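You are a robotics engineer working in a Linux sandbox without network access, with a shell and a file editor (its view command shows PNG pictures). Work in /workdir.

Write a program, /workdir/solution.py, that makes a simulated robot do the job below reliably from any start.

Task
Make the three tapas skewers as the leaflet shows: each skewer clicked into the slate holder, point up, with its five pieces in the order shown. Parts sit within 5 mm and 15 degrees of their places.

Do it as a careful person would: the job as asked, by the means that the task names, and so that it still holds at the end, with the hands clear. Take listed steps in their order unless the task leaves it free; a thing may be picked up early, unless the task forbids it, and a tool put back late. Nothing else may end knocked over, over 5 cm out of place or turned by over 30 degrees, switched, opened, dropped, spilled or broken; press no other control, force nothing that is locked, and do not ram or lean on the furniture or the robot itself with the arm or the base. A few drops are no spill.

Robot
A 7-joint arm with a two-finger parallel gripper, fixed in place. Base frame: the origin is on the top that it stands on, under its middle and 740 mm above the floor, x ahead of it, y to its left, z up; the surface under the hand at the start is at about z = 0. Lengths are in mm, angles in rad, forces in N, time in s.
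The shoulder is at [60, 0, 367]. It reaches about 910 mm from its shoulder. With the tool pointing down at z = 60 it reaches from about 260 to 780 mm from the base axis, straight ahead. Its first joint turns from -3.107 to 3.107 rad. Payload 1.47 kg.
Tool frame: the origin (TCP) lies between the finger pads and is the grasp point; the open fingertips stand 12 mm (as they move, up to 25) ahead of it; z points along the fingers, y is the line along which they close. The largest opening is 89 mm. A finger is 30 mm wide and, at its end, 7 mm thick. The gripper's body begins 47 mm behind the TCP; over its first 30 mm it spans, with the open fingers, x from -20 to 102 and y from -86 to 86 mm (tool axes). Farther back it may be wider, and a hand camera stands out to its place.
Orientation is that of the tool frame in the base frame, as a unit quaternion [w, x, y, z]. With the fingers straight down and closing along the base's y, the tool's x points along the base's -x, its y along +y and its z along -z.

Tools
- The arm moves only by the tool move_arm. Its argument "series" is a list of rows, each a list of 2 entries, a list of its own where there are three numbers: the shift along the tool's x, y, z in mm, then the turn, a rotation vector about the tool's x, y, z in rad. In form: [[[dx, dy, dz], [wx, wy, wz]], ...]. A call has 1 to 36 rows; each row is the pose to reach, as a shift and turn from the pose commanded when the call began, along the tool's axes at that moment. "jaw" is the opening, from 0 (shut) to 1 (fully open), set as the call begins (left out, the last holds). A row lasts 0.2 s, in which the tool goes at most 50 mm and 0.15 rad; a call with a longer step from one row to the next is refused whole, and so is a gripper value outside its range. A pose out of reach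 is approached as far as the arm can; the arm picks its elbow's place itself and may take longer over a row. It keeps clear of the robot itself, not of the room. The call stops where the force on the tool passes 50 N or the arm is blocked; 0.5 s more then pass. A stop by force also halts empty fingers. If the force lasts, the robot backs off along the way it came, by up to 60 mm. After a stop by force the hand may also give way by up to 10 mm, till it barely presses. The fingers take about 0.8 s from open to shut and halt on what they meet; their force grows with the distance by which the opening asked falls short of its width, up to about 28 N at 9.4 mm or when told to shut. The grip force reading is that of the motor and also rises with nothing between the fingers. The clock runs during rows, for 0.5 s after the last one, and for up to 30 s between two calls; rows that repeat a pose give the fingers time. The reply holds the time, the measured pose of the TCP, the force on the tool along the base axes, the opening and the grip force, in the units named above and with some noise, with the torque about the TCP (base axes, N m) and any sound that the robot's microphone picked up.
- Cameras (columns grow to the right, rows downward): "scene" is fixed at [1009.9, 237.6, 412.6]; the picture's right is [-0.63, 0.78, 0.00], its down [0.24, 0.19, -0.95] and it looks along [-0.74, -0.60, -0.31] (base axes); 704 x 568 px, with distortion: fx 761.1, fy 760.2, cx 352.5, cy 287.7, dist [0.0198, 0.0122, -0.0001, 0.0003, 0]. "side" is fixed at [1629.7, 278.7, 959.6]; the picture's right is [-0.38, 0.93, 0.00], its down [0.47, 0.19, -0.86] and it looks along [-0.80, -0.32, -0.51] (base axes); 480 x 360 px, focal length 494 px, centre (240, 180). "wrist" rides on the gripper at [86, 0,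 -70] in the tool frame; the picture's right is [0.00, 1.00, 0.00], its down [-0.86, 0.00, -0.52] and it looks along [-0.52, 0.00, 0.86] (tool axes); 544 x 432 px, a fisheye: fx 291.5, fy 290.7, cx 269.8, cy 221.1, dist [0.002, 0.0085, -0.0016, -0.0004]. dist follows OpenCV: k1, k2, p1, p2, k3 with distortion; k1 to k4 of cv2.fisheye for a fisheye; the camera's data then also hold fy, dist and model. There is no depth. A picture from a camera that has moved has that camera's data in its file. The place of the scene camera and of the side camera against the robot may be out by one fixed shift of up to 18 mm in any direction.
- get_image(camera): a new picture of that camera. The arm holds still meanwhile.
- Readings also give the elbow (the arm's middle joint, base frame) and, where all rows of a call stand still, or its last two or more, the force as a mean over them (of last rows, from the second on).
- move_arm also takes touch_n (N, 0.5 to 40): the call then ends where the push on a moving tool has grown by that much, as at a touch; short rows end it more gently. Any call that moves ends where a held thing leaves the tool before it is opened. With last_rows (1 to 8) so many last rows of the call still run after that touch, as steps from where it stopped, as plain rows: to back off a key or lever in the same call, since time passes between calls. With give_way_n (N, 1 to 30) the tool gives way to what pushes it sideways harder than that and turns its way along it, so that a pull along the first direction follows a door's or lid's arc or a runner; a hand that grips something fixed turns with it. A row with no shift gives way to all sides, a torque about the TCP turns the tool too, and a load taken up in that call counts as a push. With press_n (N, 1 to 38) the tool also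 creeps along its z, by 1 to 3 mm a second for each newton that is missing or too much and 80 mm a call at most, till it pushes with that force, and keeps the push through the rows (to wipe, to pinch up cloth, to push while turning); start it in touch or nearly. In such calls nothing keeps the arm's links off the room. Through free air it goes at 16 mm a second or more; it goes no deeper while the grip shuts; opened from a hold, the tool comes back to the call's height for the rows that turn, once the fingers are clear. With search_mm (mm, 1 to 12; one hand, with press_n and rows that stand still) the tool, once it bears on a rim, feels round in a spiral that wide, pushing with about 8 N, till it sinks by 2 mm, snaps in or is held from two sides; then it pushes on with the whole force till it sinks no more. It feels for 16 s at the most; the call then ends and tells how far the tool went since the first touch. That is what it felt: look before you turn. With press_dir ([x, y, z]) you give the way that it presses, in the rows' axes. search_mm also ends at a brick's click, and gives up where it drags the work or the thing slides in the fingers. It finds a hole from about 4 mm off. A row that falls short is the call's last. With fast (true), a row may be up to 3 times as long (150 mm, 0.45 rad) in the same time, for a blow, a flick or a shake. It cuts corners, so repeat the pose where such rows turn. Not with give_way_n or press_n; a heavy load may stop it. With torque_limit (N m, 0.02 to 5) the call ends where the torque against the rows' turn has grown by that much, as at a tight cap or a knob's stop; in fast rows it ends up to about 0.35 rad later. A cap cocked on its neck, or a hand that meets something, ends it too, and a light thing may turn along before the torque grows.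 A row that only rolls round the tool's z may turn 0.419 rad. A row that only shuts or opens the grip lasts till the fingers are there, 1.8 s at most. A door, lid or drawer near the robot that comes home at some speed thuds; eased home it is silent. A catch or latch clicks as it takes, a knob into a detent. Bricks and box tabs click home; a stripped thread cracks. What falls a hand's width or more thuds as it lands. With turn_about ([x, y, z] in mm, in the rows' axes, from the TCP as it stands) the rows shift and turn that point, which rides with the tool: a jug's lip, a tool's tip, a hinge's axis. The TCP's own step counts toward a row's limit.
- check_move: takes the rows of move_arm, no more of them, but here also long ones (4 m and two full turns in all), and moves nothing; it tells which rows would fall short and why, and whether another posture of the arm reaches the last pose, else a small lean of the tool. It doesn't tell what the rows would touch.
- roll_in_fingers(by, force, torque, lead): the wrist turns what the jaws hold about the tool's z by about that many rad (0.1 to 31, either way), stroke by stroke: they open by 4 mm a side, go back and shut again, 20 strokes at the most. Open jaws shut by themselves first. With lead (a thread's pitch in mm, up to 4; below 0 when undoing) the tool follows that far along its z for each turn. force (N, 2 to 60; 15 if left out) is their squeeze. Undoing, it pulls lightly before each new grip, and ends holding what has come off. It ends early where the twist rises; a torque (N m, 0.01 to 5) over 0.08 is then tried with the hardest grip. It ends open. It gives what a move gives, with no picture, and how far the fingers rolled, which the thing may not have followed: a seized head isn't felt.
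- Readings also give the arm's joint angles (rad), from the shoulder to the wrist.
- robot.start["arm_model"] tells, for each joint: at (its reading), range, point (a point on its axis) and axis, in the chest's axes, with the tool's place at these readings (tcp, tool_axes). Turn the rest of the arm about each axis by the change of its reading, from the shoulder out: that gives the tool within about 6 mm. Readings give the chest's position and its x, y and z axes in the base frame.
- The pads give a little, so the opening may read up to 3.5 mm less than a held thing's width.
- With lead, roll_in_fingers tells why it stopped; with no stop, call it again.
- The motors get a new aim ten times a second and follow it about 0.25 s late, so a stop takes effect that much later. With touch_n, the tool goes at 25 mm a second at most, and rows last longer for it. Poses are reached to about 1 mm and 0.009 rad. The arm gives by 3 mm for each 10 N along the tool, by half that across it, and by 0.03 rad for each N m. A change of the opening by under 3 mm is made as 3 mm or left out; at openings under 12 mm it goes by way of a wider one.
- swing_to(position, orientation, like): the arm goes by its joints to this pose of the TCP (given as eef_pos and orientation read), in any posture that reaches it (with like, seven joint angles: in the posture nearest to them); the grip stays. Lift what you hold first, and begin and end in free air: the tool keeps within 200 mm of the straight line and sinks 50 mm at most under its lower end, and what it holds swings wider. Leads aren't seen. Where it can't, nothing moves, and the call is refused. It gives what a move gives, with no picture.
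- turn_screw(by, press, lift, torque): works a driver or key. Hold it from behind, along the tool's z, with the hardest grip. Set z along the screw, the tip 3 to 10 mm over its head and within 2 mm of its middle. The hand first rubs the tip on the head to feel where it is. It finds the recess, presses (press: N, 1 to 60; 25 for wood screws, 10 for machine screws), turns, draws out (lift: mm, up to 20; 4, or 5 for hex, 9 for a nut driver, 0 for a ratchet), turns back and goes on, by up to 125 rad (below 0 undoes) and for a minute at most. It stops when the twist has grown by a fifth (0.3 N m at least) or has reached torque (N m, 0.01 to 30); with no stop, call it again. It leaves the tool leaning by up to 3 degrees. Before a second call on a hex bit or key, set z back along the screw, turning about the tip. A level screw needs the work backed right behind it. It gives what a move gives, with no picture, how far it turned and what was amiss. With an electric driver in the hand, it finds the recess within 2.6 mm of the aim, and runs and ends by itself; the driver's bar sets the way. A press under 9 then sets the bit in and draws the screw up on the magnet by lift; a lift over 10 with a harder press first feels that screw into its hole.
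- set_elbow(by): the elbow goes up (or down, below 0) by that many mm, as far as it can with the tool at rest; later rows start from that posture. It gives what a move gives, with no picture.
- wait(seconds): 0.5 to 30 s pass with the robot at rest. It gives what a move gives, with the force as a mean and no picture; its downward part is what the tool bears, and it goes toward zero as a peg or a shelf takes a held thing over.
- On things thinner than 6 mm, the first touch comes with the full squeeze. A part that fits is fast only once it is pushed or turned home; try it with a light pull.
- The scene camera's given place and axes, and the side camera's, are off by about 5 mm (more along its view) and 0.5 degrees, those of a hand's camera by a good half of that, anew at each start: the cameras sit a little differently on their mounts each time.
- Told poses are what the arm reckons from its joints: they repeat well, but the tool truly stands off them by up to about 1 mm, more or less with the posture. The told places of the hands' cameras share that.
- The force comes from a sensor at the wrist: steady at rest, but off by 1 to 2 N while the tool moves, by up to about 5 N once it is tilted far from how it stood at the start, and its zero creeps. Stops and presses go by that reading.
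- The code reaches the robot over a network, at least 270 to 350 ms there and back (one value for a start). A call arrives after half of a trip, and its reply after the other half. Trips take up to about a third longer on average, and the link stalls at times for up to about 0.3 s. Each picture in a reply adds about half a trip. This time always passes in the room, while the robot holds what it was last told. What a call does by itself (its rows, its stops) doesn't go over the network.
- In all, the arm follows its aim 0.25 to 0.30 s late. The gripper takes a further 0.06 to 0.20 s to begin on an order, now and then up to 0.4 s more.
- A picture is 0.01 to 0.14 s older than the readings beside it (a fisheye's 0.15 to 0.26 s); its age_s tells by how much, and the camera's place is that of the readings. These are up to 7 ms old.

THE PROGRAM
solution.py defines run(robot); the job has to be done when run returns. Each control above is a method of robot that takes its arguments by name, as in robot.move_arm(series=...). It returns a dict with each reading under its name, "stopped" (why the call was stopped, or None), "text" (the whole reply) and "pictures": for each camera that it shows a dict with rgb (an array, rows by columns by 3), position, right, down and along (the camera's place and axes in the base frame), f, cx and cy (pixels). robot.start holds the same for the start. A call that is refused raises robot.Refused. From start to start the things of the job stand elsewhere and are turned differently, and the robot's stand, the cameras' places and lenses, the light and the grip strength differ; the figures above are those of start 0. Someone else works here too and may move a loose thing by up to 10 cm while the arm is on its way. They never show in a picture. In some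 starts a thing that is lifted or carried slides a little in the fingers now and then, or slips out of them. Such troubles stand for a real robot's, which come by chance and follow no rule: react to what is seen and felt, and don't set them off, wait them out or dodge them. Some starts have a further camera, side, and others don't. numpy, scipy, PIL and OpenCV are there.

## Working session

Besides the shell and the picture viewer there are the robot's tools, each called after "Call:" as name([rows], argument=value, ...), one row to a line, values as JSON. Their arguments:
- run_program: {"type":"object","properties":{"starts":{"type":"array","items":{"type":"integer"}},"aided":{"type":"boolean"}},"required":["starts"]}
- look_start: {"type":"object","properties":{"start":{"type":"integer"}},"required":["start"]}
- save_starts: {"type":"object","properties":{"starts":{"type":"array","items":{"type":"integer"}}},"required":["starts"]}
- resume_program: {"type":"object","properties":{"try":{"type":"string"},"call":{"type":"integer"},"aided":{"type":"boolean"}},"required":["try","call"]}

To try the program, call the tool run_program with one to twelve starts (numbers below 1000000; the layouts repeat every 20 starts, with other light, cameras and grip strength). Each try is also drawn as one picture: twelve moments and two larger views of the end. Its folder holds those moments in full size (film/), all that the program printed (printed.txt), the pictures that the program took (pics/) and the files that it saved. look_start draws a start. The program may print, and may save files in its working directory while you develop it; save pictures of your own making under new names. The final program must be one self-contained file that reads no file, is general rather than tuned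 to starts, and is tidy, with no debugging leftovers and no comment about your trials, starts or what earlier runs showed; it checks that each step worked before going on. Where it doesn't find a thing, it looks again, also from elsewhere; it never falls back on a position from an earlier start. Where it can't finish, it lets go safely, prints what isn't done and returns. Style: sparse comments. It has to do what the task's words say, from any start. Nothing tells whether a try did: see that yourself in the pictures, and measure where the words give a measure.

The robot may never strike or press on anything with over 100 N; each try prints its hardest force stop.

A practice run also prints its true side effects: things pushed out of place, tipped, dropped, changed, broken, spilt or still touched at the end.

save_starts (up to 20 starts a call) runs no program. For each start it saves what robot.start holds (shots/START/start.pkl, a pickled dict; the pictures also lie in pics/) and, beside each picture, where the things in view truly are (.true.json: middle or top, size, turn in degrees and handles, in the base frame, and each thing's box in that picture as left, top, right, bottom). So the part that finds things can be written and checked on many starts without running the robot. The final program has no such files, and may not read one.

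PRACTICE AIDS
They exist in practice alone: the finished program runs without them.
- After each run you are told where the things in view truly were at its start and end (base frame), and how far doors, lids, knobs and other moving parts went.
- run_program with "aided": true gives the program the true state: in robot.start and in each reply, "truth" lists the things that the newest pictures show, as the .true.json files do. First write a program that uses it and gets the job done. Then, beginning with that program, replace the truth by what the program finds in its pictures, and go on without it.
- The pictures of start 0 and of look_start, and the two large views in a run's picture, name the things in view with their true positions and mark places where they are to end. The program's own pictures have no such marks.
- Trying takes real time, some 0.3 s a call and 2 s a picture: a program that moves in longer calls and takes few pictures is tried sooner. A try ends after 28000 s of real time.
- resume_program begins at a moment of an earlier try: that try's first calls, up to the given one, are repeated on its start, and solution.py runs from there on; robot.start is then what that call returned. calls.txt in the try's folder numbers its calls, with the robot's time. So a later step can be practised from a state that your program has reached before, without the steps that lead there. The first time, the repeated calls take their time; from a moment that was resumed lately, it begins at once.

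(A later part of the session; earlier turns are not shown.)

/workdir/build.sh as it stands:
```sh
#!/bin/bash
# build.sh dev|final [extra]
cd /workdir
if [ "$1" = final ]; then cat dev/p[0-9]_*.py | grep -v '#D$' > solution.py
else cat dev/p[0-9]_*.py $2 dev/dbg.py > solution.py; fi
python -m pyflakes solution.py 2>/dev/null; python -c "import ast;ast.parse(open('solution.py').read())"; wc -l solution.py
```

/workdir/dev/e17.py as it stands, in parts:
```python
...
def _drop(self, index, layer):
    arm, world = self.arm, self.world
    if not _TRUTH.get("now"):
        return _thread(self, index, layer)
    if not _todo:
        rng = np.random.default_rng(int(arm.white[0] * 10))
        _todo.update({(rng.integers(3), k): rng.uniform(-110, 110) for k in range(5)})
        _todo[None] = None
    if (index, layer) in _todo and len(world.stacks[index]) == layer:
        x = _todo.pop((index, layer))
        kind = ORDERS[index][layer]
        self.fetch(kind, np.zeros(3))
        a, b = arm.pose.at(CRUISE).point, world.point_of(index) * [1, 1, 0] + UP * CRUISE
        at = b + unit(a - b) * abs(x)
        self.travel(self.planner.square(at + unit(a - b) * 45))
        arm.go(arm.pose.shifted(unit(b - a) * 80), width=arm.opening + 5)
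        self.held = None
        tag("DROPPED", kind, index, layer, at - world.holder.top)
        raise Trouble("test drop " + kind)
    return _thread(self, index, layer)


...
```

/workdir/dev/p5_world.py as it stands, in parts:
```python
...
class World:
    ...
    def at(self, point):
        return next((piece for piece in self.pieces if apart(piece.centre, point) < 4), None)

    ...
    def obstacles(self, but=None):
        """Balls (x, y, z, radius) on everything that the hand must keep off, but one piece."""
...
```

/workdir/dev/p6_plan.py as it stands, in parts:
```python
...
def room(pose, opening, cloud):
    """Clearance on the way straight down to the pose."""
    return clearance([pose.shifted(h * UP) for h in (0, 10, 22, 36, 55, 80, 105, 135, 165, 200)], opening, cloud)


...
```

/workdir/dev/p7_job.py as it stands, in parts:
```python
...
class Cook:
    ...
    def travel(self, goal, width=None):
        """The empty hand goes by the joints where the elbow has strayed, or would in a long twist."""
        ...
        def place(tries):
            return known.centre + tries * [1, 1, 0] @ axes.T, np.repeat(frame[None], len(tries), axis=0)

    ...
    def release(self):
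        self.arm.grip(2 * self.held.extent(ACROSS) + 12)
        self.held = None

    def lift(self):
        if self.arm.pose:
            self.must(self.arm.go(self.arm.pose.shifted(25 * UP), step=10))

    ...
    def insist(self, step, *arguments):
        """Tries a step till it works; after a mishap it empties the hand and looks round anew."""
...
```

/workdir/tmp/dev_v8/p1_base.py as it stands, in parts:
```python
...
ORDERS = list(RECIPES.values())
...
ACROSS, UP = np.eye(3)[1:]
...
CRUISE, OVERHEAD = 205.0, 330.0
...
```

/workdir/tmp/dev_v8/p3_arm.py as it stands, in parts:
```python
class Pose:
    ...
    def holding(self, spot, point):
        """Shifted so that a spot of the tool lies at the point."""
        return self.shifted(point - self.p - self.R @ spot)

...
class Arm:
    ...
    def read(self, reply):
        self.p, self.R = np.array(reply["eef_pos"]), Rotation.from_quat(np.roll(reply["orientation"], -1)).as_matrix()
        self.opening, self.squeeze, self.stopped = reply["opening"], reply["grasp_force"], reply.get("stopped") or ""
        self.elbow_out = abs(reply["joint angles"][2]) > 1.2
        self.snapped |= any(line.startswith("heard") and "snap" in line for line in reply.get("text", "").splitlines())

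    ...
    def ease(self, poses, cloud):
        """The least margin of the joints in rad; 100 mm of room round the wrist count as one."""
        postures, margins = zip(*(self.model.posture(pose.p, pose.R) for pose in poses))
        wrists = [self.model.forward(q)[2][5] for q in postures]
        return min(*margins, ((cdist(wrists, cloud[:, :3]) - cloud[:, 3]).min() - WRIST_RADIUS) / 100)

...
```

```bash
cd /workdir && sed -n '964,975p' runs/049_start7/log.txt | cut -c1-140; grep -m3 '^handle' runs/049_start7/log.txt; grep -n -B3 -A2 'DROPPED' runs/049_start4/log.txt runs/049_start15/log.txt | cut -c1-170 | tail -44; grep 'TRUE\|## push\|MISHAP' runs/049_start4/log.txt | sed -n '1,200p' | grep -v 'TRUE' | head -30
```

```text
556 move_ 2 {'jaw': 0.19} t 1193.5 p [472.9, -240.1, 35.8] F [0.1, -0.5, 1.0] o 19.6 7.6 q [-0.7  0.9 -0.   1.7  0.5  1.1 -2.7]  ['mean forc
557 move_ 2 {'jaw': 0.19} t 1194.9 p [472.9, -240.1, 35.8] F [0.0, -0.6, 1.0] o 19.6 7.0 q [-0.7  0.9 -0.   1.7  0.5  1.1 -2.7]  ['mean forc
558 move_ 12  t 1198.2 p [300.7, -270.1, 233.7] F [0.2, -0.5, 0.7] o 19.6 7.4 q [-0.9  0.2 -0.2  2.1  0.3  1.5 -2.8]  ['mean force: [-0.37, 
559 move_ 3 {'jaw': 0.28} t 1199.7 p [221.3, -283.6, 234.3] F [0.1, -0.5, 0.7] o 24.0 0.1 q [-1.   0.2 -0.2  2.1  0.2  1.5 -2.9]  
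## DROPPED black olive 2 4 [-18.7   8.5 172.4]
MISHAP test drop black olive
560 move_ 3  t 1201.2 p [221.4, -283.7, 355.2] F [0.1, -0.3, 0.6] o 24.0 0.1 q [-1.   0.  -0.3  2.   0.2  1.8 -2.8]  
561 move_ 2 {'jaw': 1.0} t 1203.1 p [221.5, -283.5, 355.2] F [0.1, -0.3, 0.5] o 88.8 0.0 q [-1.   0.  -0.3  2.   0.2  1.8 -2.8]  ['mean forc
## search -60.346614109849455
562 swing 0  t 1204.8 p [267.2, -365.5, 357.4] F [0.0, -1.0, 0.6] o 88.8 0.0 q [-1.1 -0.1  0.   2.1  0.1  1.3 -2.2]  
563 pic 142 wrist
564 move_ 6  t 1207.6 p [275.4, -320.0, 318.5] F [-0.2, -0.8, 0.9] o 88.8 0.0 q [-1.  -0.2  0.   2.3  0.1  1.1 -2.6]  
handle [ 470.  -386.2   24.5] [0.51, 1.48]
handle [ 550.4 -386.    24.5] [0.51, 1.5]
handle [ 630.5 -385.7   24.5] [0.49, 1.72]
runs/049_start4/log.txt-724-MISHAP test drop cheese
runs/049_start4/log.txt-725-390 move_ 3  t 816.4 p [303.9, -295.1, 355.6] F [-0.6, -0.2, -0.1] o 24.8 0.1 q [ 0.9 -0.5 -1.8  1.8 -0.   1.7 -2.3]  
--
runs/049_start4/log.txt-1321-681 move_ 2 {'jaw': 0.19} t 1514.7 p [473.7, -241.1, 35.8] F [-1.5, 0.5, 0.6] o 19.6 7.3 q [-0.7  0.9 -0.   1.7  0.5  1.1 -2.7]  ['mean force
runs/049_start4/log.txt-1322-682 move_ 12  t 1517.9 p [303.6, -267.6, 234.3] F [-1.7, 0.0, 0.2] o 19.6 8.1 q [-0.9  0.2 -0.2  2.1  0.4  1.5 -2.8]  ['mean force: [-2.18, 0
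runs/049_start4/log.txt-1323-683 move_ 3 {'jaw': 0.28} t 1519.4 p [225.1, -281.0, 233.4] F [-1.6, 0.1, 0.5] o 24.0 0.0 q [-1.   0.2 -0.3  2.2  0.3  1.5 -2.9]  ['heard: th
runs/049_start4/log.txt:1324:## DROPPED black olive 2 4 [-15.1   9.2 172.6]
runs/049_start4/log.txt-1325-MISHAP test drop black olive
runs/049_start4/log.txt-1326-684 move_ 3  t 1520.9 p [225.3, -281.0, 355.0] F [-1.7, 0.2, 0.4] o 24.0 0.1 q [-1.   0.  -0.3  2.   0.2  1.8 -2.8]  
--
runs/049_start15/log.txt-155-93 move_ 2 {'jaw': 0.23} t 193.9 p [63.5, -320.5, 36.8] F [-0.4, -0.4, 0.8] o 22.3 5.5 q [-2.3  0.9  0.9  2.1 -0.9  1.3 -2.8]  ['mean force: 
runs/049_start15/log.txt-156-94 move_ 13  t 197.4 p [266.3, -298.7, 233.9] F [-0.9, 0.2, -0.1] o 22.3 6.0 q [-2.2  0.6  1.2  2.  -0.2  1.5 -2.4]  ['mean force: [-0.14, 0.
runs/049_start15/log.txt-157-95 move_ 3 {'jaw': 0.31} t 198.9 p [345.6, -289.3, 234.0] F [-0.5, 0.0, 0.1] o 27.3 0.1 q [-2.   0.7  1.2  1.9 -0.2  1.4 -2.3]  ['heard: thud
runs/049_start15/log.txt:158:## DROPPED gherkin 0 0 [-14.   -9.  171.9]
runs/049_start15/log.txt-159-MISHAP test drop gherkin
runs/049_start15/log.txt-160-96 move_ 3  t 200.4 p [345.7, -289.6, 354.3] F [-0.3, -0.1, 0.2] o 27.3 0.0 q [-2.1  0.5  1.3  1.7 -0.   1.7 -2.2]  
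--
runs/049_start15/log.txt-353-200 move_ 2 {'jaw': 0.23} t 419.5 p [521.1, -177.7, 36.2] F [-0.9, 0.1, 0.4] o 23.6 9.2 q [-0.9  0.9  0.4  1.7  0.3  1.  -2.4]  ['mean force:
runs/049_start15/log.txt-354-201 move_ 10  t 422.4 p [451.7, -237.4, 234.3] F [-0.3, 0.4, 0.5] o 23.6 9.2 q [-1.1  0.4  0.4  1.8  0.3  1.4 -2.4]  ['mean force: [-0.83, 0.
runs/049_start15/log.txt-355-202 move_ 3 {'jaw': 0.32} t 423.9 p [391.0, -289.9, 234.5] F [-0.8, 0.4, 0.3] o 27.9 0.1 q [-1.2  0.4  0.3  1.8  0.3  1.5 -2.6]  ['heard: thu
runs/049_start15/log.txt:356:## DROPPED onion 0 1 [ 92.1  19.  172.5]
runs/049_start15/log.txt-357-MISHAP test drop onion
runs/049_start15/log.txt-358-203 move_ 3  t 425.4 p [391.3, -289.1, 354.8] F [-0.9, 0.4, 0.2] o 27.9 0.2 q [-1.2  0.3  0.3  1.6  0.3  1.7 -2.5]  
--
runs/049_start15/log.txt-599-327 move_ 2 {'jaw': 0.24} t 689.9 p [59.5, -384.7, 36.6] F [-0.9, 0.2, 0.9] o 23.9 5.0 q [-1.8  0.8  0.2  1.9 -0.1  1.2 -2.9]  ['mean force: 
runs/049_start15/log.txt-600-328 move_ 13  t 693.4 p [253.3, -327.0, 234.4] F [-0.9, 0.0, 0.5] o 23.9 4.9 q [-1.6  0.4  0.5  1.9  0.1  1.5 -2.7]  ['mean force: [-0.31, 0.
runs/049_start15/log.txt-601-329 move_ 3 {'jaw': 0.32} t 695.0 p [330.2, -304.4, 233.7] F [-1.1, 0.0, 0.1] o 28.5 0.1 q [-1.5  0.4  0.5  1.9  0.2  1.5 -2.6]  ['heard: thu
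runs/049_start15/log.txt:602:## DROPPED tomato 0 2 [-28.5 -29.4 171.9]
runs/049_start15/log.txt-603-MISHAP test drop tomato
runs/049_start15/log.txt-604-330 move_ 3  t 696.5 p [329.9, -304.4, 355.4] F [-1.0, 0.6, 0.2] o 28.5 0.0 q [-1.5  0.3  0.5  1.7  0.2  1.8 -2.5]  
--
runs/049_start15/log.txt-821-460 move_ 2 {'jaw': 0.21} t 962.0 p [656.4, -304.8, 36.2] F [-0.6, 0.6, 0.7] o 20.5 3.5 q [-0.7  1.2  0.1  1.   0.7  1.1 -2.1]  ['mean force:
runs/049_start15/log.txt-822-461 move_ 15  t 965.9 p [359.7, -290.3, 233.5] F [-0.8, 0.1, 0.9] o 20.5 3.7 q [-1.   0.4 -0.   1.9  0.4  1.5 -2.7]  ['mean force: [-1.38, 0.
runs/049_start15/log.txt-823-462 move_ 3 {'jaw': 0.29} t 967.4 p [280.1, -285.9, 233.0] F [-0.7, -0.1, 0.8] o 25.1 0.1 q [-1.   0.2 -0.1  2.1  0.3  1.5 -2.8]  ['heard: th
runs/049_start15/log.txt:824:## DROPPED green olive 2 3 [ -9.7  -2.9 172.5]
runs/049_start15/log.txt-825-MISHAP test drop green olive
runs/049_start15/log.txt-826-463 move_ 3  t 968.9 p [280.0, -286.1, 355.5] F [-1.0, 0.4, 0.7] o 25.1 0.0 q [-1.   0.1 -0.1  1.9  0.3  1.8 -2.7]  
--
runs/049_start15/log.txt-1568-869 move_ 2 {'jaw': 0.19} t 1917.3 p [597.5, -240.3, 36.2] F [-1.0, 0.5, 0.7] o 18.3 4.4 q [-0.6  1.2  0.   1.1  0.5  1.3 -2.4]  ['mean forc
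runs/049_start15/log.txt-1569-870 move_ 15  t 1921.2 p [316.3, -276.0, 233.7] F [-1.2, 0.7, 0.3] o 18.3 4.3 q [-0.9  0.3 -0.1  2.   0.4  1.5 -2.8]  ['mean force: [-1.54, 
runs/049_start15/log.txt-1570-871 move_ 3 {'jaw': 0.26} t 1922.7 p [236.8, -286.7, 233.9] F [-0.5, 0.3, 0.6] o 23.2 0.1 q [-1.   0.2 -0.2  2.1  0.3  1.5 -2.9]  ['heard: t
runs/049_start15/log.txt:1571:## DROPPED black olive 2 4 [-52.9   2.3 172.1]
runs/049_start15/log.txt-1572-MISHAP test drop black olive
runs/049_start15/log.txt-1573-872 move_ 3  t 1924.2 p [237.1, -286.6, 355.3] F [-1.0, 0.5, 0.2] o 23.2 0.2 q [-1.   0.  -0.2  1.9  0.2  1.8 -2.8]  
MISHAP test drop gherkin
MISHAP test drop onion
MISHAP the onion is hemmed in
MISHAP test drop gherkin
MISHAP test drop cheese
## push cheese [ 242.5 -294.4   34.9] [-165.1    0.   -45. ] [-7.  26.1  0. ]
MISHAP the cheese is hemmed in
MISHAP the cheese is hemmed in
MISHAP the cheese is hemmed in
MISHAP the cheese is hemmed in
MISHAP the cheese is hemmed in
MISHAP the cheese is hemmed in
MISHAP the onion is hemmed in
MISHAP no cheese is found
MISHAP no cheese is found
MISHAP test drop black olive
MISHAP the black olive is hemmed in
MISHAP the black olive is not where it seemed to be
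MISHAP the black olive is hemmed in
MISHAP a pose is out of reach
MISHAP a pose is out of reach
MISHAP the black olive is not where it seemed to be
MISHAP the black olive is not where it seemed to be
MISHAP stopped in row 5: the arm was blocked (arm near the robot's body)
MISHAP the black olive is not where it seemed to be
```

```bash
cd /workdir && cat > dev/e18.py <<'E'


_work = Cook.work


def _last(self):
    if self.arm.robot.start["time_s"] < 1:
        return _work(self)
    self.world.stacks = {0: list(ORDERS[0]), 1: list(ORDERS[1]), 2: ORDERS[2][:4]}
    self.world.sockets = [np.array([x, -386.0, 4.5]) for x in (470.0, 550.0, 630.0)]
    self.insist(self.thread, 2, 4)


Cook.work = _last
E
./build.sh dev dev/e18.py
```

```text
1600 solution.py
```

Call:
resume_program(try="049_start7", call=561, aided=true)

```text
start 7: the program ran to its end; ended at 1272 s after 37 calls; force stops 0; side effects: none; picture: runs/050_start7/film.png
truly, at the start (base frame, mm): slate skewer holder middle [275.0, -280.0, 16.0], turned 180.0 degrees; gherkin chunk middle [229.0, -417.0, 8.0], turned 10.0 degrees; pearl onion middle [471.0, -172.0, 14.0], turned 180.0 degrees; cherry tomato middle [324.0, -411.0, 12.0], turned 55.0 degrees; black olive middle [473.0, -235.0, 15.0], turned 180.0 degrees; green olive middle [475.0, -300.0, 17.0], turned 180.0 degrees; chorizo slice middle [77.0, -245.0, 10.0], turned 180.0 degrees; cheese cube middle [71.0, -180.0, 12.0], turned 180.0 degrees; green olive middle [545.0, -300.0, 17.0], turned -163.0 degrees; cheese cube middle [3.0, -180.0, 12.0], turned -163.0 degrees; cherry tomato middle [10.0, -380.0, 16.0], turned -163.0 degrees; chorizo slice middle [9.0, -245.0, 10.0], turned -163.0 degrees; pearl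 onion middle [539.0, -172.0, 14.0], turned -163.0 degrees; gherkin chunk middle [11.0, -315.0, 12.0], turned -163.0 degrees; green olive middle [609.0, -300.0, 17.0], turned -146.0 degrees; black olive middle [547.0, -235.0, 15.0], turned -163.0 degrees
truly, at the end (base frame, mm): slate skewer holder middle [275.0, -280.0, 16.0], turned -180.0 degrees; gherkin chunk middle [204.0, -281.0, 94.0], turned 112.0 degrees; pearl onion middle [205.0, -281.0, 76.0], turned 22.0 degrees; cherry tomato middle [345.0, -279.0, 102.0], turned -68.0 degrees; black olive middle [205.0, -280.0, 139.0], turned 158.0 degrees; green olive middle [322.0, -281.0, 46.0], turned 80.0 degrees; chorizo slice middle [275.0, -280.0, 60.0], turned -78.0 degrees; cheese cube middle [275.0, -280.0, 74.0], turned -179.0 degrees; green olive middle [274.0, -279.0, 95.0], turned -157.0 degrees; cheese cube middle [274.0, -279.0, 116.0], turned 179.0 degrees; cherry tomato middle [255.0, -297.0, 44.0], turned 15.0 degrees; chorizo slice middle [204.0, -280.0, 60.0], turned -93.0 degrees; pearl onion middle [345.0, -281.0, 80.0], turned -158.0 degrees; gherkin chunk middle [345.0, -280.0, 62.0], turned -49.0 degrees; green olive middle [204.0, -280.0, 115.0], turned -137.0 degrees; black olive middle [345.0, -280.0, 125.0], turned -155.0 degrees
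```

```bash
cd /workdir && python - <<'E'
s=open('dev/e17.py').read()
s=s.replace("rng.uniform(-110, 110) for k in range(5)","(rng.choice([-1, 1]) * 125, rng.uniform(-25, 25)) for k in range(5)")
a=s.index("        a, b = arm.pose.at(CRUISE)"); b=s.index("        self.held = None")
s=s[:a]+'''        at = world.holder.place(*x, 12)
        cloud = world.obstacles()
        poses = [self.planner.pose(at + UP * z, az) for z in (0, 20, 60, 130) for az in np.arange(0, 360, 30.0)]
        poses = [p.holding(self.held.centre, p.point + 10 * UP) for p in poses]
        pose = next(p for p in poses if room(p, 36, cloud) > 5 and arm.ease([p, p.at(CRUISE)], cloud) > 0.15)
        self.lift()
        self.travel(pose)
        self.release()
'''+s[b:]
open('dev/e19.py','w').write(s)
E
./build.sh dev dev/e19.py; sed -n 12,45p dev/e19.py
```

```text
1632 solution.py
            note("TRUE", t["name"], np.array(t["centre"]), c.round(), t["tilt"], t["yaw"])


def _drop(self, index, layer):
    arm, world = self.arm, self.world
    if not _TRUTH.get("now"):
        return _thread(self, index, layer)
    if not _todo:
        rng = np.random.default_rng(int(arm.white[0] * 10))
        _todo.update({(rng.integers(3), k): (rng.choice([-1, 1]) * 125, rng.uniform(-25, 25)) for k in range(5)})
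        _todo[None] = None
    if (index, layer) in _todo and len(world.stacks[index]) == layer:
        x = _todo.pop((index, layer))
        kind = ORDERS[index][layer]
        self.fetch(kind, np.zeros(3))
        at = world.holder.place(*x, 12)
        cloud = world.obstacles()
        poses = [self.planner.pose(at + UP * z, az) for z in (0, 20, 60, 130) for az in np.arange(0, 360, 30.0)]
        poses = [p.holding(self.held.centre, p.point + 10 * UP) for p in poses]
        pose = next(p for p in poses if room(p, 36, cloud) > 5 and arm.ease([p, p.at(CRUISE)], cloud) > 0.15)
        self.lift()
        self.travel(pose)
        self.release()
        self.held = None
        tag("DROPPED", kind, index, layer, at - world.holder.top)
        raise Trouble("test drop " + kind)
    return _thread(self, index, layer)


def _look_round(self):
    _survey(self)
    _loose(self)
```

Call:
run_program(starts=[7,12,19], aided=true)

```text
start 7: the program ran to its end; ended at 1906 s after 847 calls; force stops 0; side effects: bd chorizo1 broken; picture: runs/051_start7/film.png
truly, at the start (base frame, mm): slate skewer holder middle [275.0, -280.0, 16.0], turned 180.0 degrees; gherkin chunk middle [229.0, -417.0, 8.0], turned 10.0 degrees; pearl onion middle [471.0, -172.0, 14.0], turned 180.0 degrees; cherry tomato middle [324.0, -411.0, 12.0], turned 55.0 degrees; black olive middle [473.0, -235.0, 15.0], turned 180.0 degrees; green olive middle [475.0, -300.0, 17.0], turned 180.0 degrees; chorizo slice middle [77.0, -245.0, 10.0], turned 180.0 degrees; cheese cube middle [71.0, -180.0, 12.0], turned 180.0 degrees; green olive middle [545.0, -300.0, 17.0], turned -163.0 degrees; cheese cube middle [3.0, -180.0, 12.0], turned -163.0 degrees; cherry tomato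 middle [10.0, -380.0, 16.0], turned -163.0 degrees; chorizo slice middle [9.0, -245.0, 10.0], turned -163.0 degrees; pearl onion middle [539.0, -172.0, 14.0], turned -163.0 degrees; gherkin chunk middle [11.0, -315.0, 12.0], turned -163.0 degrees; green olive middle [609.0, -300.0, 17.0], turned -146.0 degrees; black olive middle [547.0, -235.0, 15.0], turned -163.0 degrees
truly, at the end (base frame, mm): slate skewer holder middle [275.0, -280.0, 16.0], turned 180.0 degrees; gherkin chunk middle [345.0, -280.0, 62.0], turned 113.0 degrees; pearl onion middle [345.0, -280.0, 80.0], turned 180.0 degrees; cherry tomato middle [275.0, -279.0, 136.0], turned -67.0 degrees; black olive middle [345.0, -280.0, 125.0], turned 180.0 degrees; green olive middle [345.0, -279.0, 149.0], turned -158.0 degrees; chorizo slice middle [276.0, -280.0, 60.0], turned -114.0 degrees; cheese cube middle [274.0, -280.0, 74.0], turned 180.0 degrees; green olive middle [276.0, -280.0, 95.0], turned -157.0 degrees; cheese cube middle [275.0, -281.0, 116.0], turned 180.0 degrees; cherry tomato middle [344.0, -280.0, 102.0], turned -144.0 degrees; chorizo slice middle [205.0, -281.0, 60.0], turned 148.0 degrees; pearl onion middle [206.0, -280.0, 76.0], turned -157.0 degrees; gherkin chunk middle [205.0, -280.0, 94.0], turned -142.0 degrees; green olive middle [205.0, -280.0, 115.0], turned -41.0 degrees; black olive middle [205.0, -279.0, 139.0], turned 157.0 degrees
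Mishap: test drop gherkin
Mishap: test drop onion
Mishap: the onion is hemmed in
Mishap: test drop green olive
Mishap: test drop green olive
Mishap: the green olive is hemmed in
Mishap: the green olive is hemmed in
Mishap: test drop black olive
Mishap: the black olive is hemmed in
Mishap: the black olive is hemmed in
Mishap: the black olive is hemmed in
Mishap: the black olive is not where it seemed to be
Mishap: the black olive is hemmed in

start 12: the program ran to its end; ended at 1830 s after 870 calls; force stops 0; side effects: none; picture: runs/051_start12/film.png
truly, at the start (base frame, mm): slate skewer holder middle [275.0, -280.0, 16.0], turned 180.0 degrees; gherkin chunk middle [118.0, -318.0, 12.0], turned 8.0 degrees; pearl onion middle [471.0, -172.0, 14.0], turned 180.0 degrees; cherry tomato middle [103.0, -371.0, 16.0], turned 75.0 degrees; black olive middle [473.0, -235.0, 15.0], turned 180.0 degrees; green olive middle [230.0, -403.0, 13.0], turned 116.0 degrees; chorizo slice middle [77.0, -245.0, 10.0], turned 180.0 degrees; cheese cube middle [71.0, -180.0, 12.0], turned 180.0 degrees; green olive middle [545.0, -300.0, 17.0], turned -163.0 degrees; cheese cube middle [3.0, -180.0, 12.0], turned -163.0 degrees; cherry tomato middle [10.0, -380.0, 16.0], turned -163.0 degrees; chorizo slice middle [9.0, -245.0, 10.0], turned -163.0 degrees; pearl onion middle [539.0, -172.0, 14.0], turned -163.0 degrees; gherkin chunk middle [11.0, -315.0, 12.0], turned -163.0 degrees; green olive middle [609.0, -300.0, 17.0], turned -146.0 degrees; black olive middle [547.0, -235.0, 15.0], turned -163.0 degrees
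truly, at the end (base frame, mm): slate skewer holder middle [275.0, -280.0, 16.0], turned -180.0 degrees; gherkin chunk middle [204.0, -280.0, 94.0], turned 87.0 degrees; pearl onion middle [345.0, -280.0, 80.0], turned 180.0 degrees; cherry tomato middle [345.0, -280.0, 102.0], turned 121.0 degrees; black olive middle [149.0, -265.0, 27.0], turned 120.0 degrees; green olive middle [344.0, -279.0, 149.0], turned -133.0 degrees; chorizo slice middle [205.0, -280.0, 60.0], turned -47.0 degrees; cheese cube middle [151.0, -267.0, 8.0], turned 122.0 degrees; green olive middle [275.0, -280.0, 95.0], turned -158.0 degrees; cheese cube middle [274.0, -280.0, 74.0], turned 180.0 degrees; cherry tomato middle [151.0, -293.0, 12.0], turned 116.0 degrees; chorizo slice middle [275.0, -281.0, 60.0], turned -95.0 degrees; pearl onion middle [204.0, -280.0, 76.0], turned -159.0 degrees; gherkin chunk middle [345.0, -280.0, 62.0], turned -81.0 degrees; green olive middle [204.0, -280.0, 115.0], turned -137.0 degrees; black olive middle [344.0, -280.0, 125.0], turned -154.0 degrees
Mishap: test drop chorizo
Mishap: the chorizo is hemmed in
Mishap: test drop cheese
Mishap: test drop tomato
Mishap: test drop black olive
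Mishap: no cheese is found
Mishap: no cheese is found
Mishap: no cheese is found
Mishap: no cheese is found
Mishap: no cheese is found
Mishap: no cheese is found
Mishap: no cheese is found
Mishap: no cheese is found
Mishap: no cheese is found
Mishap: no cheese is found
Mishap: the black olive is not where it seemed to be
Mishap: the black olive is not where it seemed to be
Mishap: the black olive is hemmed in
Mishap: the black olive is not where it seemed to be
Mishap: the black olive is not where it seemed to be
Mishap: the black olive is not where it seemed to be
Mishap: the black olive is not where it seemed to be
Mishap: the black olive is not where it seemed to be
Mishap: the black olive is not where it seemed to be
Mishap: the black olive is not where it seemed to be
Not done at the yellow dot: cheese, tomato
Not done at the white dot: black olive

start 19: the program ran to its end; ended at 1612 s after 770 calls; force stops 0; side effects: none; picture: runs/051_start19/film.png
truly, at the start (base frame, mm): slate skewer holder middle [275.0, -280.0, 16.0], turned 180.0 degrees; gherkin chunk middle [115.0, -398.0, 12.0], turned -141.0 degrees; pearl onion middle [471.0, -172.0, 14.0], turned 180.0 degrees; cherry tomato middle [180.0, -414.0, 12.0], turned -5.0 degrees; black olive middle [473.0, -235.0, 15.0], turned 180.0 degrees; green olive middle [357.0, -390.0, 13.0], turned -72.0 degrees; chorizo slice middle [77.0, -245.0, 10.0], turned 180.0 degrees; cheese cube middle [71.0, -180.0, 12.0], turned 180.0 degrees; green olive middle [545.0, -300.0, 17.0], turned -163.0 degrees; cheese cube middle [3.0, -180.0, 12.0], turned -163.0 degrees; cherry tomato middle [10.0, -380.0, 16.0], turned -163.0 degrees; chorizo slice middle [9.0, -245.0, 10.0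], turned -163.0 degrees; pearl onion middle [539.0, -172.0, 14.0], turned -163.0 degrees; gherkin chunk middle [11.0, -315.0, 12.0], turned -163.0 degrees; green olive middle [609.0, -300.0, 17.0], turned -146.0 degrees; black olive middle [547.0, -235.0, 15.0], turned -163.0 degrees
truly, at the end (base frame, mm): slate skewer holder middle [275.0, -280.0, 16.0], turned -180.0 degrees; gherkin chunk middle [345.0, -281.0, 62.0], turned -40.0 degrees; pearl onion middle [344.0, -281.0, 80.0], turned -180.0 degrees; cherry tomato middle [345.0, -280.0, 102.0], turned 113.0 degrees; black olive middle [205.0, -280.0, 139.0], turned -158.0 degrees; green olive middle [345.0, -280.0, 149.0], turned -3.0 degrees; chorizo slice middle [275.0, -279.0, 60.0], turned -120.0 degrees; cheese cube middle [402.0, -278.0, 8.0], turned -171.0 degrees; green olive middle [275.0, -279.0, 95.0], turned -158.0 degrees; cheese cube middle [275.0, -280.0, 74.0], turned -179.0 degrees; cherry tomato middle [398.0, -306.0, 12.0], turned -157.0 degrees; chorizo slice middle [205.0, -281.0, 60.0], turned -93.0 degrees; pearl onion middle [205.0, -280.0, 76.0], turned -158.0 degrees; gherkin chunk middle [204.0, -280.0, 94.0], turned -66.0 degrees; green olive middle [203.0, -280.0, 115.0], turned -137.0 degrees; black olive middle [345.0, -280.0, 125.0], turned -158.0 degrees
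Mishap: test drop gherkin
Mishap: test drop cheese
Mishap: test drop tomato
Mishap: the gherkin is hemmed in
Mishap: test drop black olive
Mishap: the cheese is hemmed in
Mishap: the cheese is hemmed in
Mishap: the cheese is hemmed in
Mishap: the cheese is hemmed in
Mishap: the cheese is hemmed in
Mishap: the cheese is hemmed in
Mishap: the cheese is hemmed in
Mishap: the cheese is hemmed in
Mishap: the cheese is hemmed in
Mishap: the cheese is hemmed in
Mishap: the black olive is hemmed in
Not done at the yellow dot: cheese, tomato
```

```bash
cd /workdir && cp tmp/final_v8.py solution.py; grep -n 'chorizo' runs/051_start7/log.txt | cut -c1-160 | head -40; grep -n '## push\|## rearr\|MISHAP\|DENT\|heard' runs/051_start7/log.txt | sed 's/ p \[.*heard/ heard/' | cut -c1-170
```

```text
50:world 18 [('skewer', [470.0, -386.0, 24.0]), ('skewer', [551.0, -386.0, 24.0]), ('skewer', [631.0, -386.0, 24.0]), ('green olive', [546.0, -300.0, 17.0]), ('
204:world 15 [('green olive', [475.0, -300.0, 17.0]), ('green olive', [545.0, -300.0, 17.0]), ('green olive', [609.0, -300.0, 17.0]), ('onion', [471.0, -172.0, 
232:## look chorizo
235:seen chorizo [  77.  -244.7   10.4] [0.68, 0.71, 0.44, 1.56]
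238:## between chorizo
244:## hover chorizo 1
253:## check chorizo 1
257:## look chorizo
260:seen chorizo [   9.2 -244.8   10.4] [0.7, 0.71, 0.52, 1.6]
263:## between chorizo
273:## look chorizo
279:seen chorizo [   9.8 -245.8   10.4] [0.74, 0.69, 0.58, 1.23]
282:## between chorizo
291:## look chorizo
297:seen chorizo [   9.5 -245.3   10.4] [0.66, 0.7, 0.51, 1.76]
300:## between chorizo
309:## look chorizo
315:seen chorizo [   9.8 -245.3   10.4] [0.74, 0.69, 0.53, 1.15]
318:## between chorizo
324:## hover chorizo 2
338:## check chorizo 2
451:world 10 [('tomato', [324.0, -412.0, 12.0]), ('green olive', [476.0, -300.0, 17.0]), ('green olive', [546.0, -300.0, 17.0]), ('green olive', [610.0, -300.0,
542:world 10 [('green olive', [475.0, -300.0, 18.0]), ('green olive', [546.0, -300.0, 18.0]), ('gherkin', [403.0, -278.0, 9.0]), ('green olive', [609.0, -300.0,
647:world 8 [('green olive', [546.0, -300.0, 17.0]), ('green olive', [610.0, -300.0, 17.0]), ('gherkin', [403.0, -279.0, 8.0]), ('black olive', [474.0, -236.0, 
691:   fit chorizo [ 403.9 -276.3    6.1] [  0.   0. 100.] [-0.19, 0.31, 0.41, 5.35]
845:world 4 [('tomato', [324.0, -412.0, 13.0]), ('green olive', [399.0, -268.0, 14.0]), ('black olive', [548.0, -234.0, 16.0]), ('green olive', [150.0, -258.0, 
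914:world 4 [('tomato', [324.0, -412.0, 13.0]), ('green olive', [400.0, -368.0, 14.0]), ('black olive', [548.0, -234.0, 16.0]), ('green olive', [149.0, -258.0, 
1002:world 3 [('black olive', [548.0, -234.0, 15.0]), ('green olive', [158.0, -384.0, 13.0]), ('tomato', [324.0, -412.0, 12.0])] {0: ['gherkin', 'onion', 'tomat
1121:world 1 [('black olive', [147.0, -235.0, 10.0])] {0: ['gherkin', 'onion', 'tomato', 'black olive', 'green olive'], 1: ['chorizo', 'cheese', 'green olive', 
1205:world 1 [('black olive', [280.0, -247.0, 40.0])] {0: ['gherkin', 'onion', 'tomato', 'black olive', 'green olive'], 1: ['chorizo', 'cheese', 'green olive', 
1279:world 1 [('black olive', [341.0, -247.0, 38.0])] {0: ['gherkin', 'onion', 'tomato', 'black olive', 'green olive'], 1: ['chorizo', 'cheese', 'green olive', 
1356:world 1 [('black olive', [172.0, -315.0, 21.0])] {0: ['gherkin', 'onion', 'tomato', 'black olive', 'green olive'], 1: ['chorizo', 'cheese', 'green olive', 
1429:world 1 [('black olive', [151.0, -230.0, 11.0])] {0: ['gherkin', 'onion', 'tomato', 'black olive', 'green olive'], 1: ['chorizo', 'cheese', 'green olive', 
1501:world 1 [('black olive', [155.0, -357.0, 8.0])] {0: ['gherkin', 'onion', 'tomato', 'black olive', 'green olive'], 1: ['chorizo', 'cheese', 'green olive', '
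74:37 move_ 5 {'press_n': 14, 'press_dir': [-0.62, 0.0, 0.79]} t 79.7 heard: snap']
106:59 move_ 5 {'press_n': 14, 'press_dir': [-0.62, -0.0, 0.79]} t 126.3 heard: snap']
138:81 move_ 5 {'press_n': 14, 'press_dir': [-0.61, 0.0, 0.79]} t 174.2 heard: snap']
164:MISHAP test drop gherkin
270:DENT [0.1, 0.0, 0.0]
288:DENT [0.8, 0.1, 1.0]
306:DENT [0.9, 0.9, 0.3]
411:MISHAP test drop onion
475:## push onion [ 151.4 -229.5    5.3] [ 90.  12. -22.] [   0. -137.    0.]
483:MISHAP the onion is hemmed in
611:MISHAP test drop green olive
695:## rearrange gherkin 180 52 52 -4.7
810:MISHAP test drop green olive
865:## push green olive [ 391.8 -235.3    5.1] [-90.   0. -45.] [   0. -107.    0.]
875:MISHAP the green olive is hemmed in
960:## push green olive [ 151.4 -225.     5.1] [ 90.  12. -22.] [  -0.1 -137.     0. ]
968:MISHAP the green olive is hemmed in
1077:MISHAP test drop black olive
1142:## push black olive [ 146.3 -271.8    5.6] [-105.  -12.   36.] [13.7 51.2  0. ]
1152:MISHAP the black olive is hemmed in
1227:## push black olive [ 247.9 -249.8   31.3] [  0.1 -12.  -36. ] [107.    0.2   0. ]
1235:MISHAP the black olive is hemmed in
1301:## push black olive [ 306.9 -253.2   33.4] [ -0.1   0.  -45. ] [137.   -0.2   0. ]
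1309:MISHAP the black olive is hemmed in
1379:MISHAP the black olive is not where it seemed to be
1450:## push black olive [ 151.6 -199.9    4.4] [-90. -12.  22.] [   0.1 -137.     0. ]
1460:MISHAP the black olive is hemmed in
1523:## rearrange black olive 3 65 -12 -0.6
```

```bash
cd /workdir && sed -n '230,342p' runs/051_start7/log.txt | sed 's/ q \[[^]]*\]//' | cut -c1-190; cat tmp/grips.py; grep -l 'DENT' runs/*/log.txt; grep -h 'DENT' runs/*/log.txt | wc -l
```

```text
on skewer [ 0.8 -0.2  0. ] 0 [0.71, 0.61, 0.48, 0.51]
grasp [  77.1 -245.    10.4] 30 46 2.5 12.7
## look chorizo
130 move_ 15 {'jaw': 0.52} t 277.2 p [72.6, -247.1, 80.9] F [0.3, -0.4, 1.3] o 46.0 0.0  
131 pic 31 wrist
seen chorizo [  77.  -244.7   10.4] [0.68, 0.71, 0.44, 1.56]
132 move_ 2  t 279.4 p [72.5, -247.5, 65.7] F [0.5, -0.5, 1.1] o 46.0 0.0  
133 move_ 7 {'touch_n': 3} t 281.7 p [72.9, -247.1, 36.3] F [0.3, -0.5, 1.4] o 46.0 0.1  
## between chorizo
134 pic 32 wrist
seen [  77.1 -244.9   10.4] [0.66, 0.68, 0.48, 1.61]
135 move_ 2 {'jaw': 0.31} t 284.6 p [72.7, -247.2, 35.3] F [0.5, -0.4, 1.2] o 27.6 0.1 stopped in row 2: the held thing left the tool; the commanded pose is now the measured one ['mean force
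136 move_ 2 {'jaw': 0.31} t 285.9 p [72.7, -247.2, 35.3] F [0.3, -0.5, 1.3] o 28.1 1.2  ['mean force: [0.42, -0.43, 1.14]']
137 move_ 2 {'jaw': 0.31} t 287.3 p [72.7, -247.2, 35.3] F [0.4, -0.4, 1.1] o 28.1 1.0  ['mean force: [0.41, -0.43, 1.14]']
## hover chorizo 1
138 move_ 16  t 291.4 p [275.0, -285.5, 230.1] F [0.5, -0.3, 1.1] o 28.1 1.1  
139 pic 33 wrist
drift [[0.9, -0.2, 0.0], [0.7, -0.0, 0.0], [0.7, -0.1, 0.0]]
140 move_ 2  t 293.3 p [274.9, -286.1, 226.7] F [0.4, -0.4, 0.9] o 28.1 1.0  
141 move_ 29 {'touch_n': 2.5} t 300.0 p [276.2, -285.6, 88.1] F [0.5, -0.2, 1.0] o 28.1 1.1  
down [1.6 0.2 1.8]
142 move_ 2 {'jaw': 0.47} t 301.8 p [276.0, -285.5, 88.1] F [0.4, -0.4, 1.0] o 42.0 0.0  ['mean force: [0.5, -0.25, 1.1]']
143 move_ 5  t 303.6 p [275.3, -285.6, 219.5] F [0.4, -0.2, 0.9] o 42.0 0.1  
## check chorizo 1
144 pic 34 wrist
on skewer [ 2.1 -0.1  0. ] 0 [0.64, 0.62, 0.45, 1.16]
grasp [   9.4 -245.1   10.4] 20 46 2.5 12.6
## look chorizo
145 move_ 17 {'jaw': 0.52} t 308.8 p [3.8, -246.0, 80.5] F [0.2, -0.5, 1.2] o 46.0 0.1  
146 pic 35 wrist
seen chorizo [   9.2 -244.8   10.4] [0.7, 0.71, 0.52, 1.6]
147 move_ 2  t 310.9 p [5.0, -247.1, 66.1] F [0.4, -0.4, 1.5] o 46.0 0.1  
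148 move_ 7 {'touch_n': 3} t 313.2 p [4.8, -247.1, 36.1] F [0.2, -0.3, 1.3] o 46.0 0.0  
## between chorizo
149 pic 36 wrist
seen [   9.3 -244.7   10.4] [0.63, 0.69, 0.46, 1.83]
150 move_ 2 {'jaw': 0.31} t 315.8 p [4.7, -246.9, 35.9] F [0.3, -0.4, 1.3] o 29.1 2.5 stopped in row 2: the held thing left the tool; the commanded pose is now the measured one ['mean force:
151 move_ 1 {'jaw': 0.31} t 317.3 p [4.5, -246.7, 36.1] F [0.3, -0.3, 1.3] o 28.1 0.1 stopped in row 1: the held thing left the tool; the commanded pose is now the measured one ['stopped in 
152 move_ 2 {'jaw': 0.31} t 318.7 p [4.5, -246.7, 36.1] F [0.4, -0.3, 1.3] o 28.1 0.0  ['mean force: [0.3, -0.42, 1.31]']
153 move_ 2 {'jaw': 0.31} t 320.0 p [4.5, -246.7, 36.1] F [0.4, -0.5, 1.4] o 28.1 0.0  ['mean force: [0.32, -0.44, 1.3]']
DENT [0.1, 0.0, 0.0]
154 move_ 2 {'jaw': 0.43} t 321.5 p [4.5, -246.7, 36.1] F [0.3, -0.4, 1.2] o 38.0 0.0  ['mean force: [0.26, -0.41, 1.28]']
grasp [   9.2 -244.8   10.4] -230 46 2.5 -0.6
## look chorizo
swinging
155 move_ 8  t 324.4 p [4.9, -246.1, 355.4] F [0.2, -0.4, 1.3] o 38.0 0.2  
156 swing 0  t 330.8 p [-24.5, -412.0, 357.0] F [0.1, -0.5, 1.1] o 38.0 0.0  
157 move_ 12 {'jaw': 0.52} t 334.4 p [12.5, -248.3, 80.6] F [0.3, -0.5, 0.8] o 46.0 0.1  
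158 pic 37 wrist
seen chorizo [   9.8 -245.8   10.4] [0.74, 0.69, 0.58, 1.23]
159 move_ 2  t 336.4 p [13.0, -250.0, 66.3] F [0.1, -0.4, 1.1] o 46.0 0.1  
160 move_ 7 {'touch_n': 3} t 338.7 p [13.2, -249.5, 35.5] F [0.2, -0.5, 1.0] o 46.0 0.1  
## between chorizo
161 pic 38 wrist
seen [  10.1 -245.7   10.4] [0.62, 0.69, 0.46, 1.96]
162 move_ 2 {'jaw': 0.31} t 341.1 p [13.3, -249.5, 35.5] F [0.2, -0.4, 1.2] o 28.4 0.8  ['mean force: [0.2, -0.41, 1.08]']
163 move_ 2 {'jaw': 0.31} t 342.4 p [13.3, -249.5, 35.5] F [0.1, -0.3, 1.1] o 28.4 0.1  ['mean force: [0.17, -0.41, 1.08]']
164 move_ 2 {'jaw': 0.31} t 343.7 p [13.3, -249.5, 35.5] F [0.2, -0.5, 1.0] o 28.4 1.0  ['mean force: [0.15, -0.42, 1.07]']
DENT [0.8, 0.1, 1.0]
165 move_ 2 {'jaw': 0.43} t 345.2 p [13.3, -249.5, 35.5] F [0.2, -0.4, 1.0] o 38.4 0.1  ['mean force: [0.13, -0.4, 1.14]']
grasp [   9.9 -245.8   10.4] 50 46 2.5 -12.7
## look chorizo
swinging
166 move_ 8  t 348.0 p [13.7, -250.0, 354.6] F [0.2, -0.5, 0.8] o 38.4 0.0  
167 swing 0  t 354.4 p [-25.2, -411.7, 357.1] F [0.3, -0.6, 1.0] o 38.4 0.1  
168 move_ 13 {'jaw': 0.52} t 358.2 p [5.9, -249.4, 80.6] F [0.3, -0.2, 1.0] o 46.0 0.1  
169 pic 39 wrist
seen chorizo [   9.5 -245.3   10.4] [0.66, 0.7, 0.51, 1.76]
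170 move_ 2  t 360.3 p [6.5, -249.5, 65.8] F [0.3, -0.2, 1.3] o 46.4 0.1  
171 move_ 7 {'touch_n': 3} t 362.6 p [5.9, -249.2, 35.8] F [0.3, -0.3, 1.0] o 46.4 0.0  
## between chorizo
172 pic 40 wrist
seen [   9.5 -245.7   10.4] [0.57, 0.68, 0.45, 2.19]
173 move_ 2 {'jaw': 0.31} t 364.8 p [5.9, -249.0, 35.8] F [0.4, -0.2, 1.1] o 27.6 0.9  ['mean force: [0.35, -0.34, 1.16]']
174 move_ 2 {'jaw': 0.31} t 366.1 p [5.9, -249.0, 35.8] F [0.4, -0.5, 1.1] o 27.6 0.9  ['mean force: [0.32, -0.34, 1.1]']
175 move_ 2 {'jaw': 0.31} t 367.5 p [5.9, -249.0, 35.8] F [0.4, -0.3, 1.0] o 27.6 0.3  ['mean force: [0.33, -0.32, 1.09]']
DENT [0.9, 0.9, 0.3]
176 move_ 2 {'jaw': 0.43} t 368.9 p [5.9, -249.1, 35.8] F [0.3, -0.4, 1.2] o 37.6 0.1  ['mean force: [0.32, -0.37, 1.12]']
grasp [   9.5 -245.3   10.4] -220 46 2.5 -25.7
## look chorizo
swinging
177 move_ 8  t 371.8 p [7.3, -249.0, 354.7] F [0.2, -0.5, 1.0] o 37.6 0.0  
178 swing 0  t 378.5 p [-24.0, -411.8, 357.4] F [0.3, -0.5, 1.3] o 37.6 0.0  
179 move_ 12 {'jaw': 0.52} t 382.2 p [13.5, -248.4, 80.5] F [0.0, -0.5, 1.2] o 45.6 0.0  
180 pic 41 wrist
seen chorizo [   9.8 -245.3   10.4] [0.74, 0.69, 0.53, 1.15]
181 move_ 2  t 384.3 p [13.9, -248.7, 65.9] F [0.2, -0.6, 1.3] o 45.6 0.1  
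182 move_ 7 {'touch_n': 3} t 386.6 p [13.8, -248.8, 36.0] F [0.0, -0.5, 1.1] o 45.6 0.1  
## between chorizo
183 pic 42 wrist
seen [  10.3 -245.4   10.4] [0.6, 0.69, 0.49, 2.15]
184 move_ 2 {'jaw': 0.31} t 389.4 p [13.9, -248.7, 36.2] F [-0.2, -0.7, 1.3] o 27.6 1.0  ['mean force: [-0.09, -0.55, 1.27]']
185 move_ 2 {'jaw': 0.31} t 390.7 p [13.8, -248.7, 36.2] F [-0.1, -0.5, 1.4] o 27.2 0.6  ['mean force: [-0.1, -0.59, 1.37]']
186 move_ 2 {'jaw': 0.31} t 392.1 p [13.8, -248.7, 36.2] F [0.0, -0.4, 1.2] o 27.2 1.1  ['mean force: [-0.08, -0.59, 1.3]']
## hover chorizo 2
swinging
187 move_ 8  t 394.8 p [14.7, -248.9, 354.5] F [0.0, -0.5, 1.2] o 27.2 0.5  
REFUSED swing_to it found no way there; nothing moved
188 move_ 5  t 397.3 p [-15.1, -414.1, 356.7] F [-0.1, -0.7, 1.3] o 27.2 1.1  
189 swing 0  t 403.0 p [252.3, -374.3, 356.6] F [-0.1, -0.5, 1.1] o 27.2 1.1  
190 move_ 10  t 406.0 p [204.5, -285.4, 230.2] F [0.1, -0.6, 1.1] o 27.2 0.9  
191 pic 43 wrist
drift [[0.9, -0.0, 0.0], [0.6, 0.0, 0.0], [0.5, 0.0, 0.0]]
192 move_ 2  t 407.9 p [205.1, -286.4, 225.9] F [0.3, -0.3, 1.0] o 27.2 1.0  
193 move_ 29 {'touch_n': 2.5} t 414.6 p [205.5, -286.0, 88.2] F [0.0, -0.3, 1.0] o 27.2 1.1  
down [1.  0.2 2.2]
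194 move_ 2 {'jaw': 0.47} t 416.3 p [205.5, -285.9, 88.2] F [-0.2, -0.3, 1.2] o 42.4 0.1  ['mean force: [-0.09, -0.33, 1.15]']
195 move_ 5  t 418.1 p [205.6, -286.0, 219.8] F [0.2, -0.4, 1.0] o 42.4 0.1  
## check chorizo 2
196 pic 44 wrist
on skewer [ 1.5 -0.8  0. ] 0 [0.63, 0.63, 0.4, 1.16]
grasp [ 471.5 -171.9   14.4] 90 40 2.5 14.0
## look onion
import re,sys,glob,collections
R=collections.defaultdict(list)
for run in sys.argv[1:]:
    L=open(f'runs/{run}/log.txt').read().split('\n'); i=0
    while i<len(L):
        if L[i].startswith('## between'):
            kind=L[i][11:]; seq=[]; j=i+1
            while j<len(L) and not L[j].startswith('## between') and not L[j].startswith('## check') and not L[j].startswith('## look'):
                m=re.match(r"\d+ move_ (\d+) (\{.*?\})? ?t .* o ([\d.]+) ([\d.]+) q \[[^]]*\] (.*)",L[j])
                if m:
                    o,f=float(m[3]),float(m[4]); 
                    if 'jaw' in (m[2] or ''):
                        if f>0.15 or o<float({'tomato':27,'chorizo':31,'onion':25,'gherkin':25,'cheese':21,'green olive':23,'black olive':21}[kind]): seq.append(f"{o}/{f}{'!' if 'left' in m[5] else ''}")
                    elif int(m[1])>3: seq.append(f"[{o}/{f}{'!' if 'left' in m[5] else ''}]")
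                j+=1
            R[kind].append((run[-2:],seq[:-1]))
        i+=1
for k,v in R.items():
    print(k)
    for r,s in v: print('  ',r,' '.join(s))
runs/033_start20/log.txt
runs/033_start39/log.txt
runs/034_start21/log.txt
runs/034_start28/log.txt
runs/034_start32/log.txt
runs/037_start27/log.txt
runs/037_start28/log.txt
runs/038_start28/log.txt
runs/038_start31/log.txt
runs/040_start103/log.txt
runs/051_start7/log.txt
20
```

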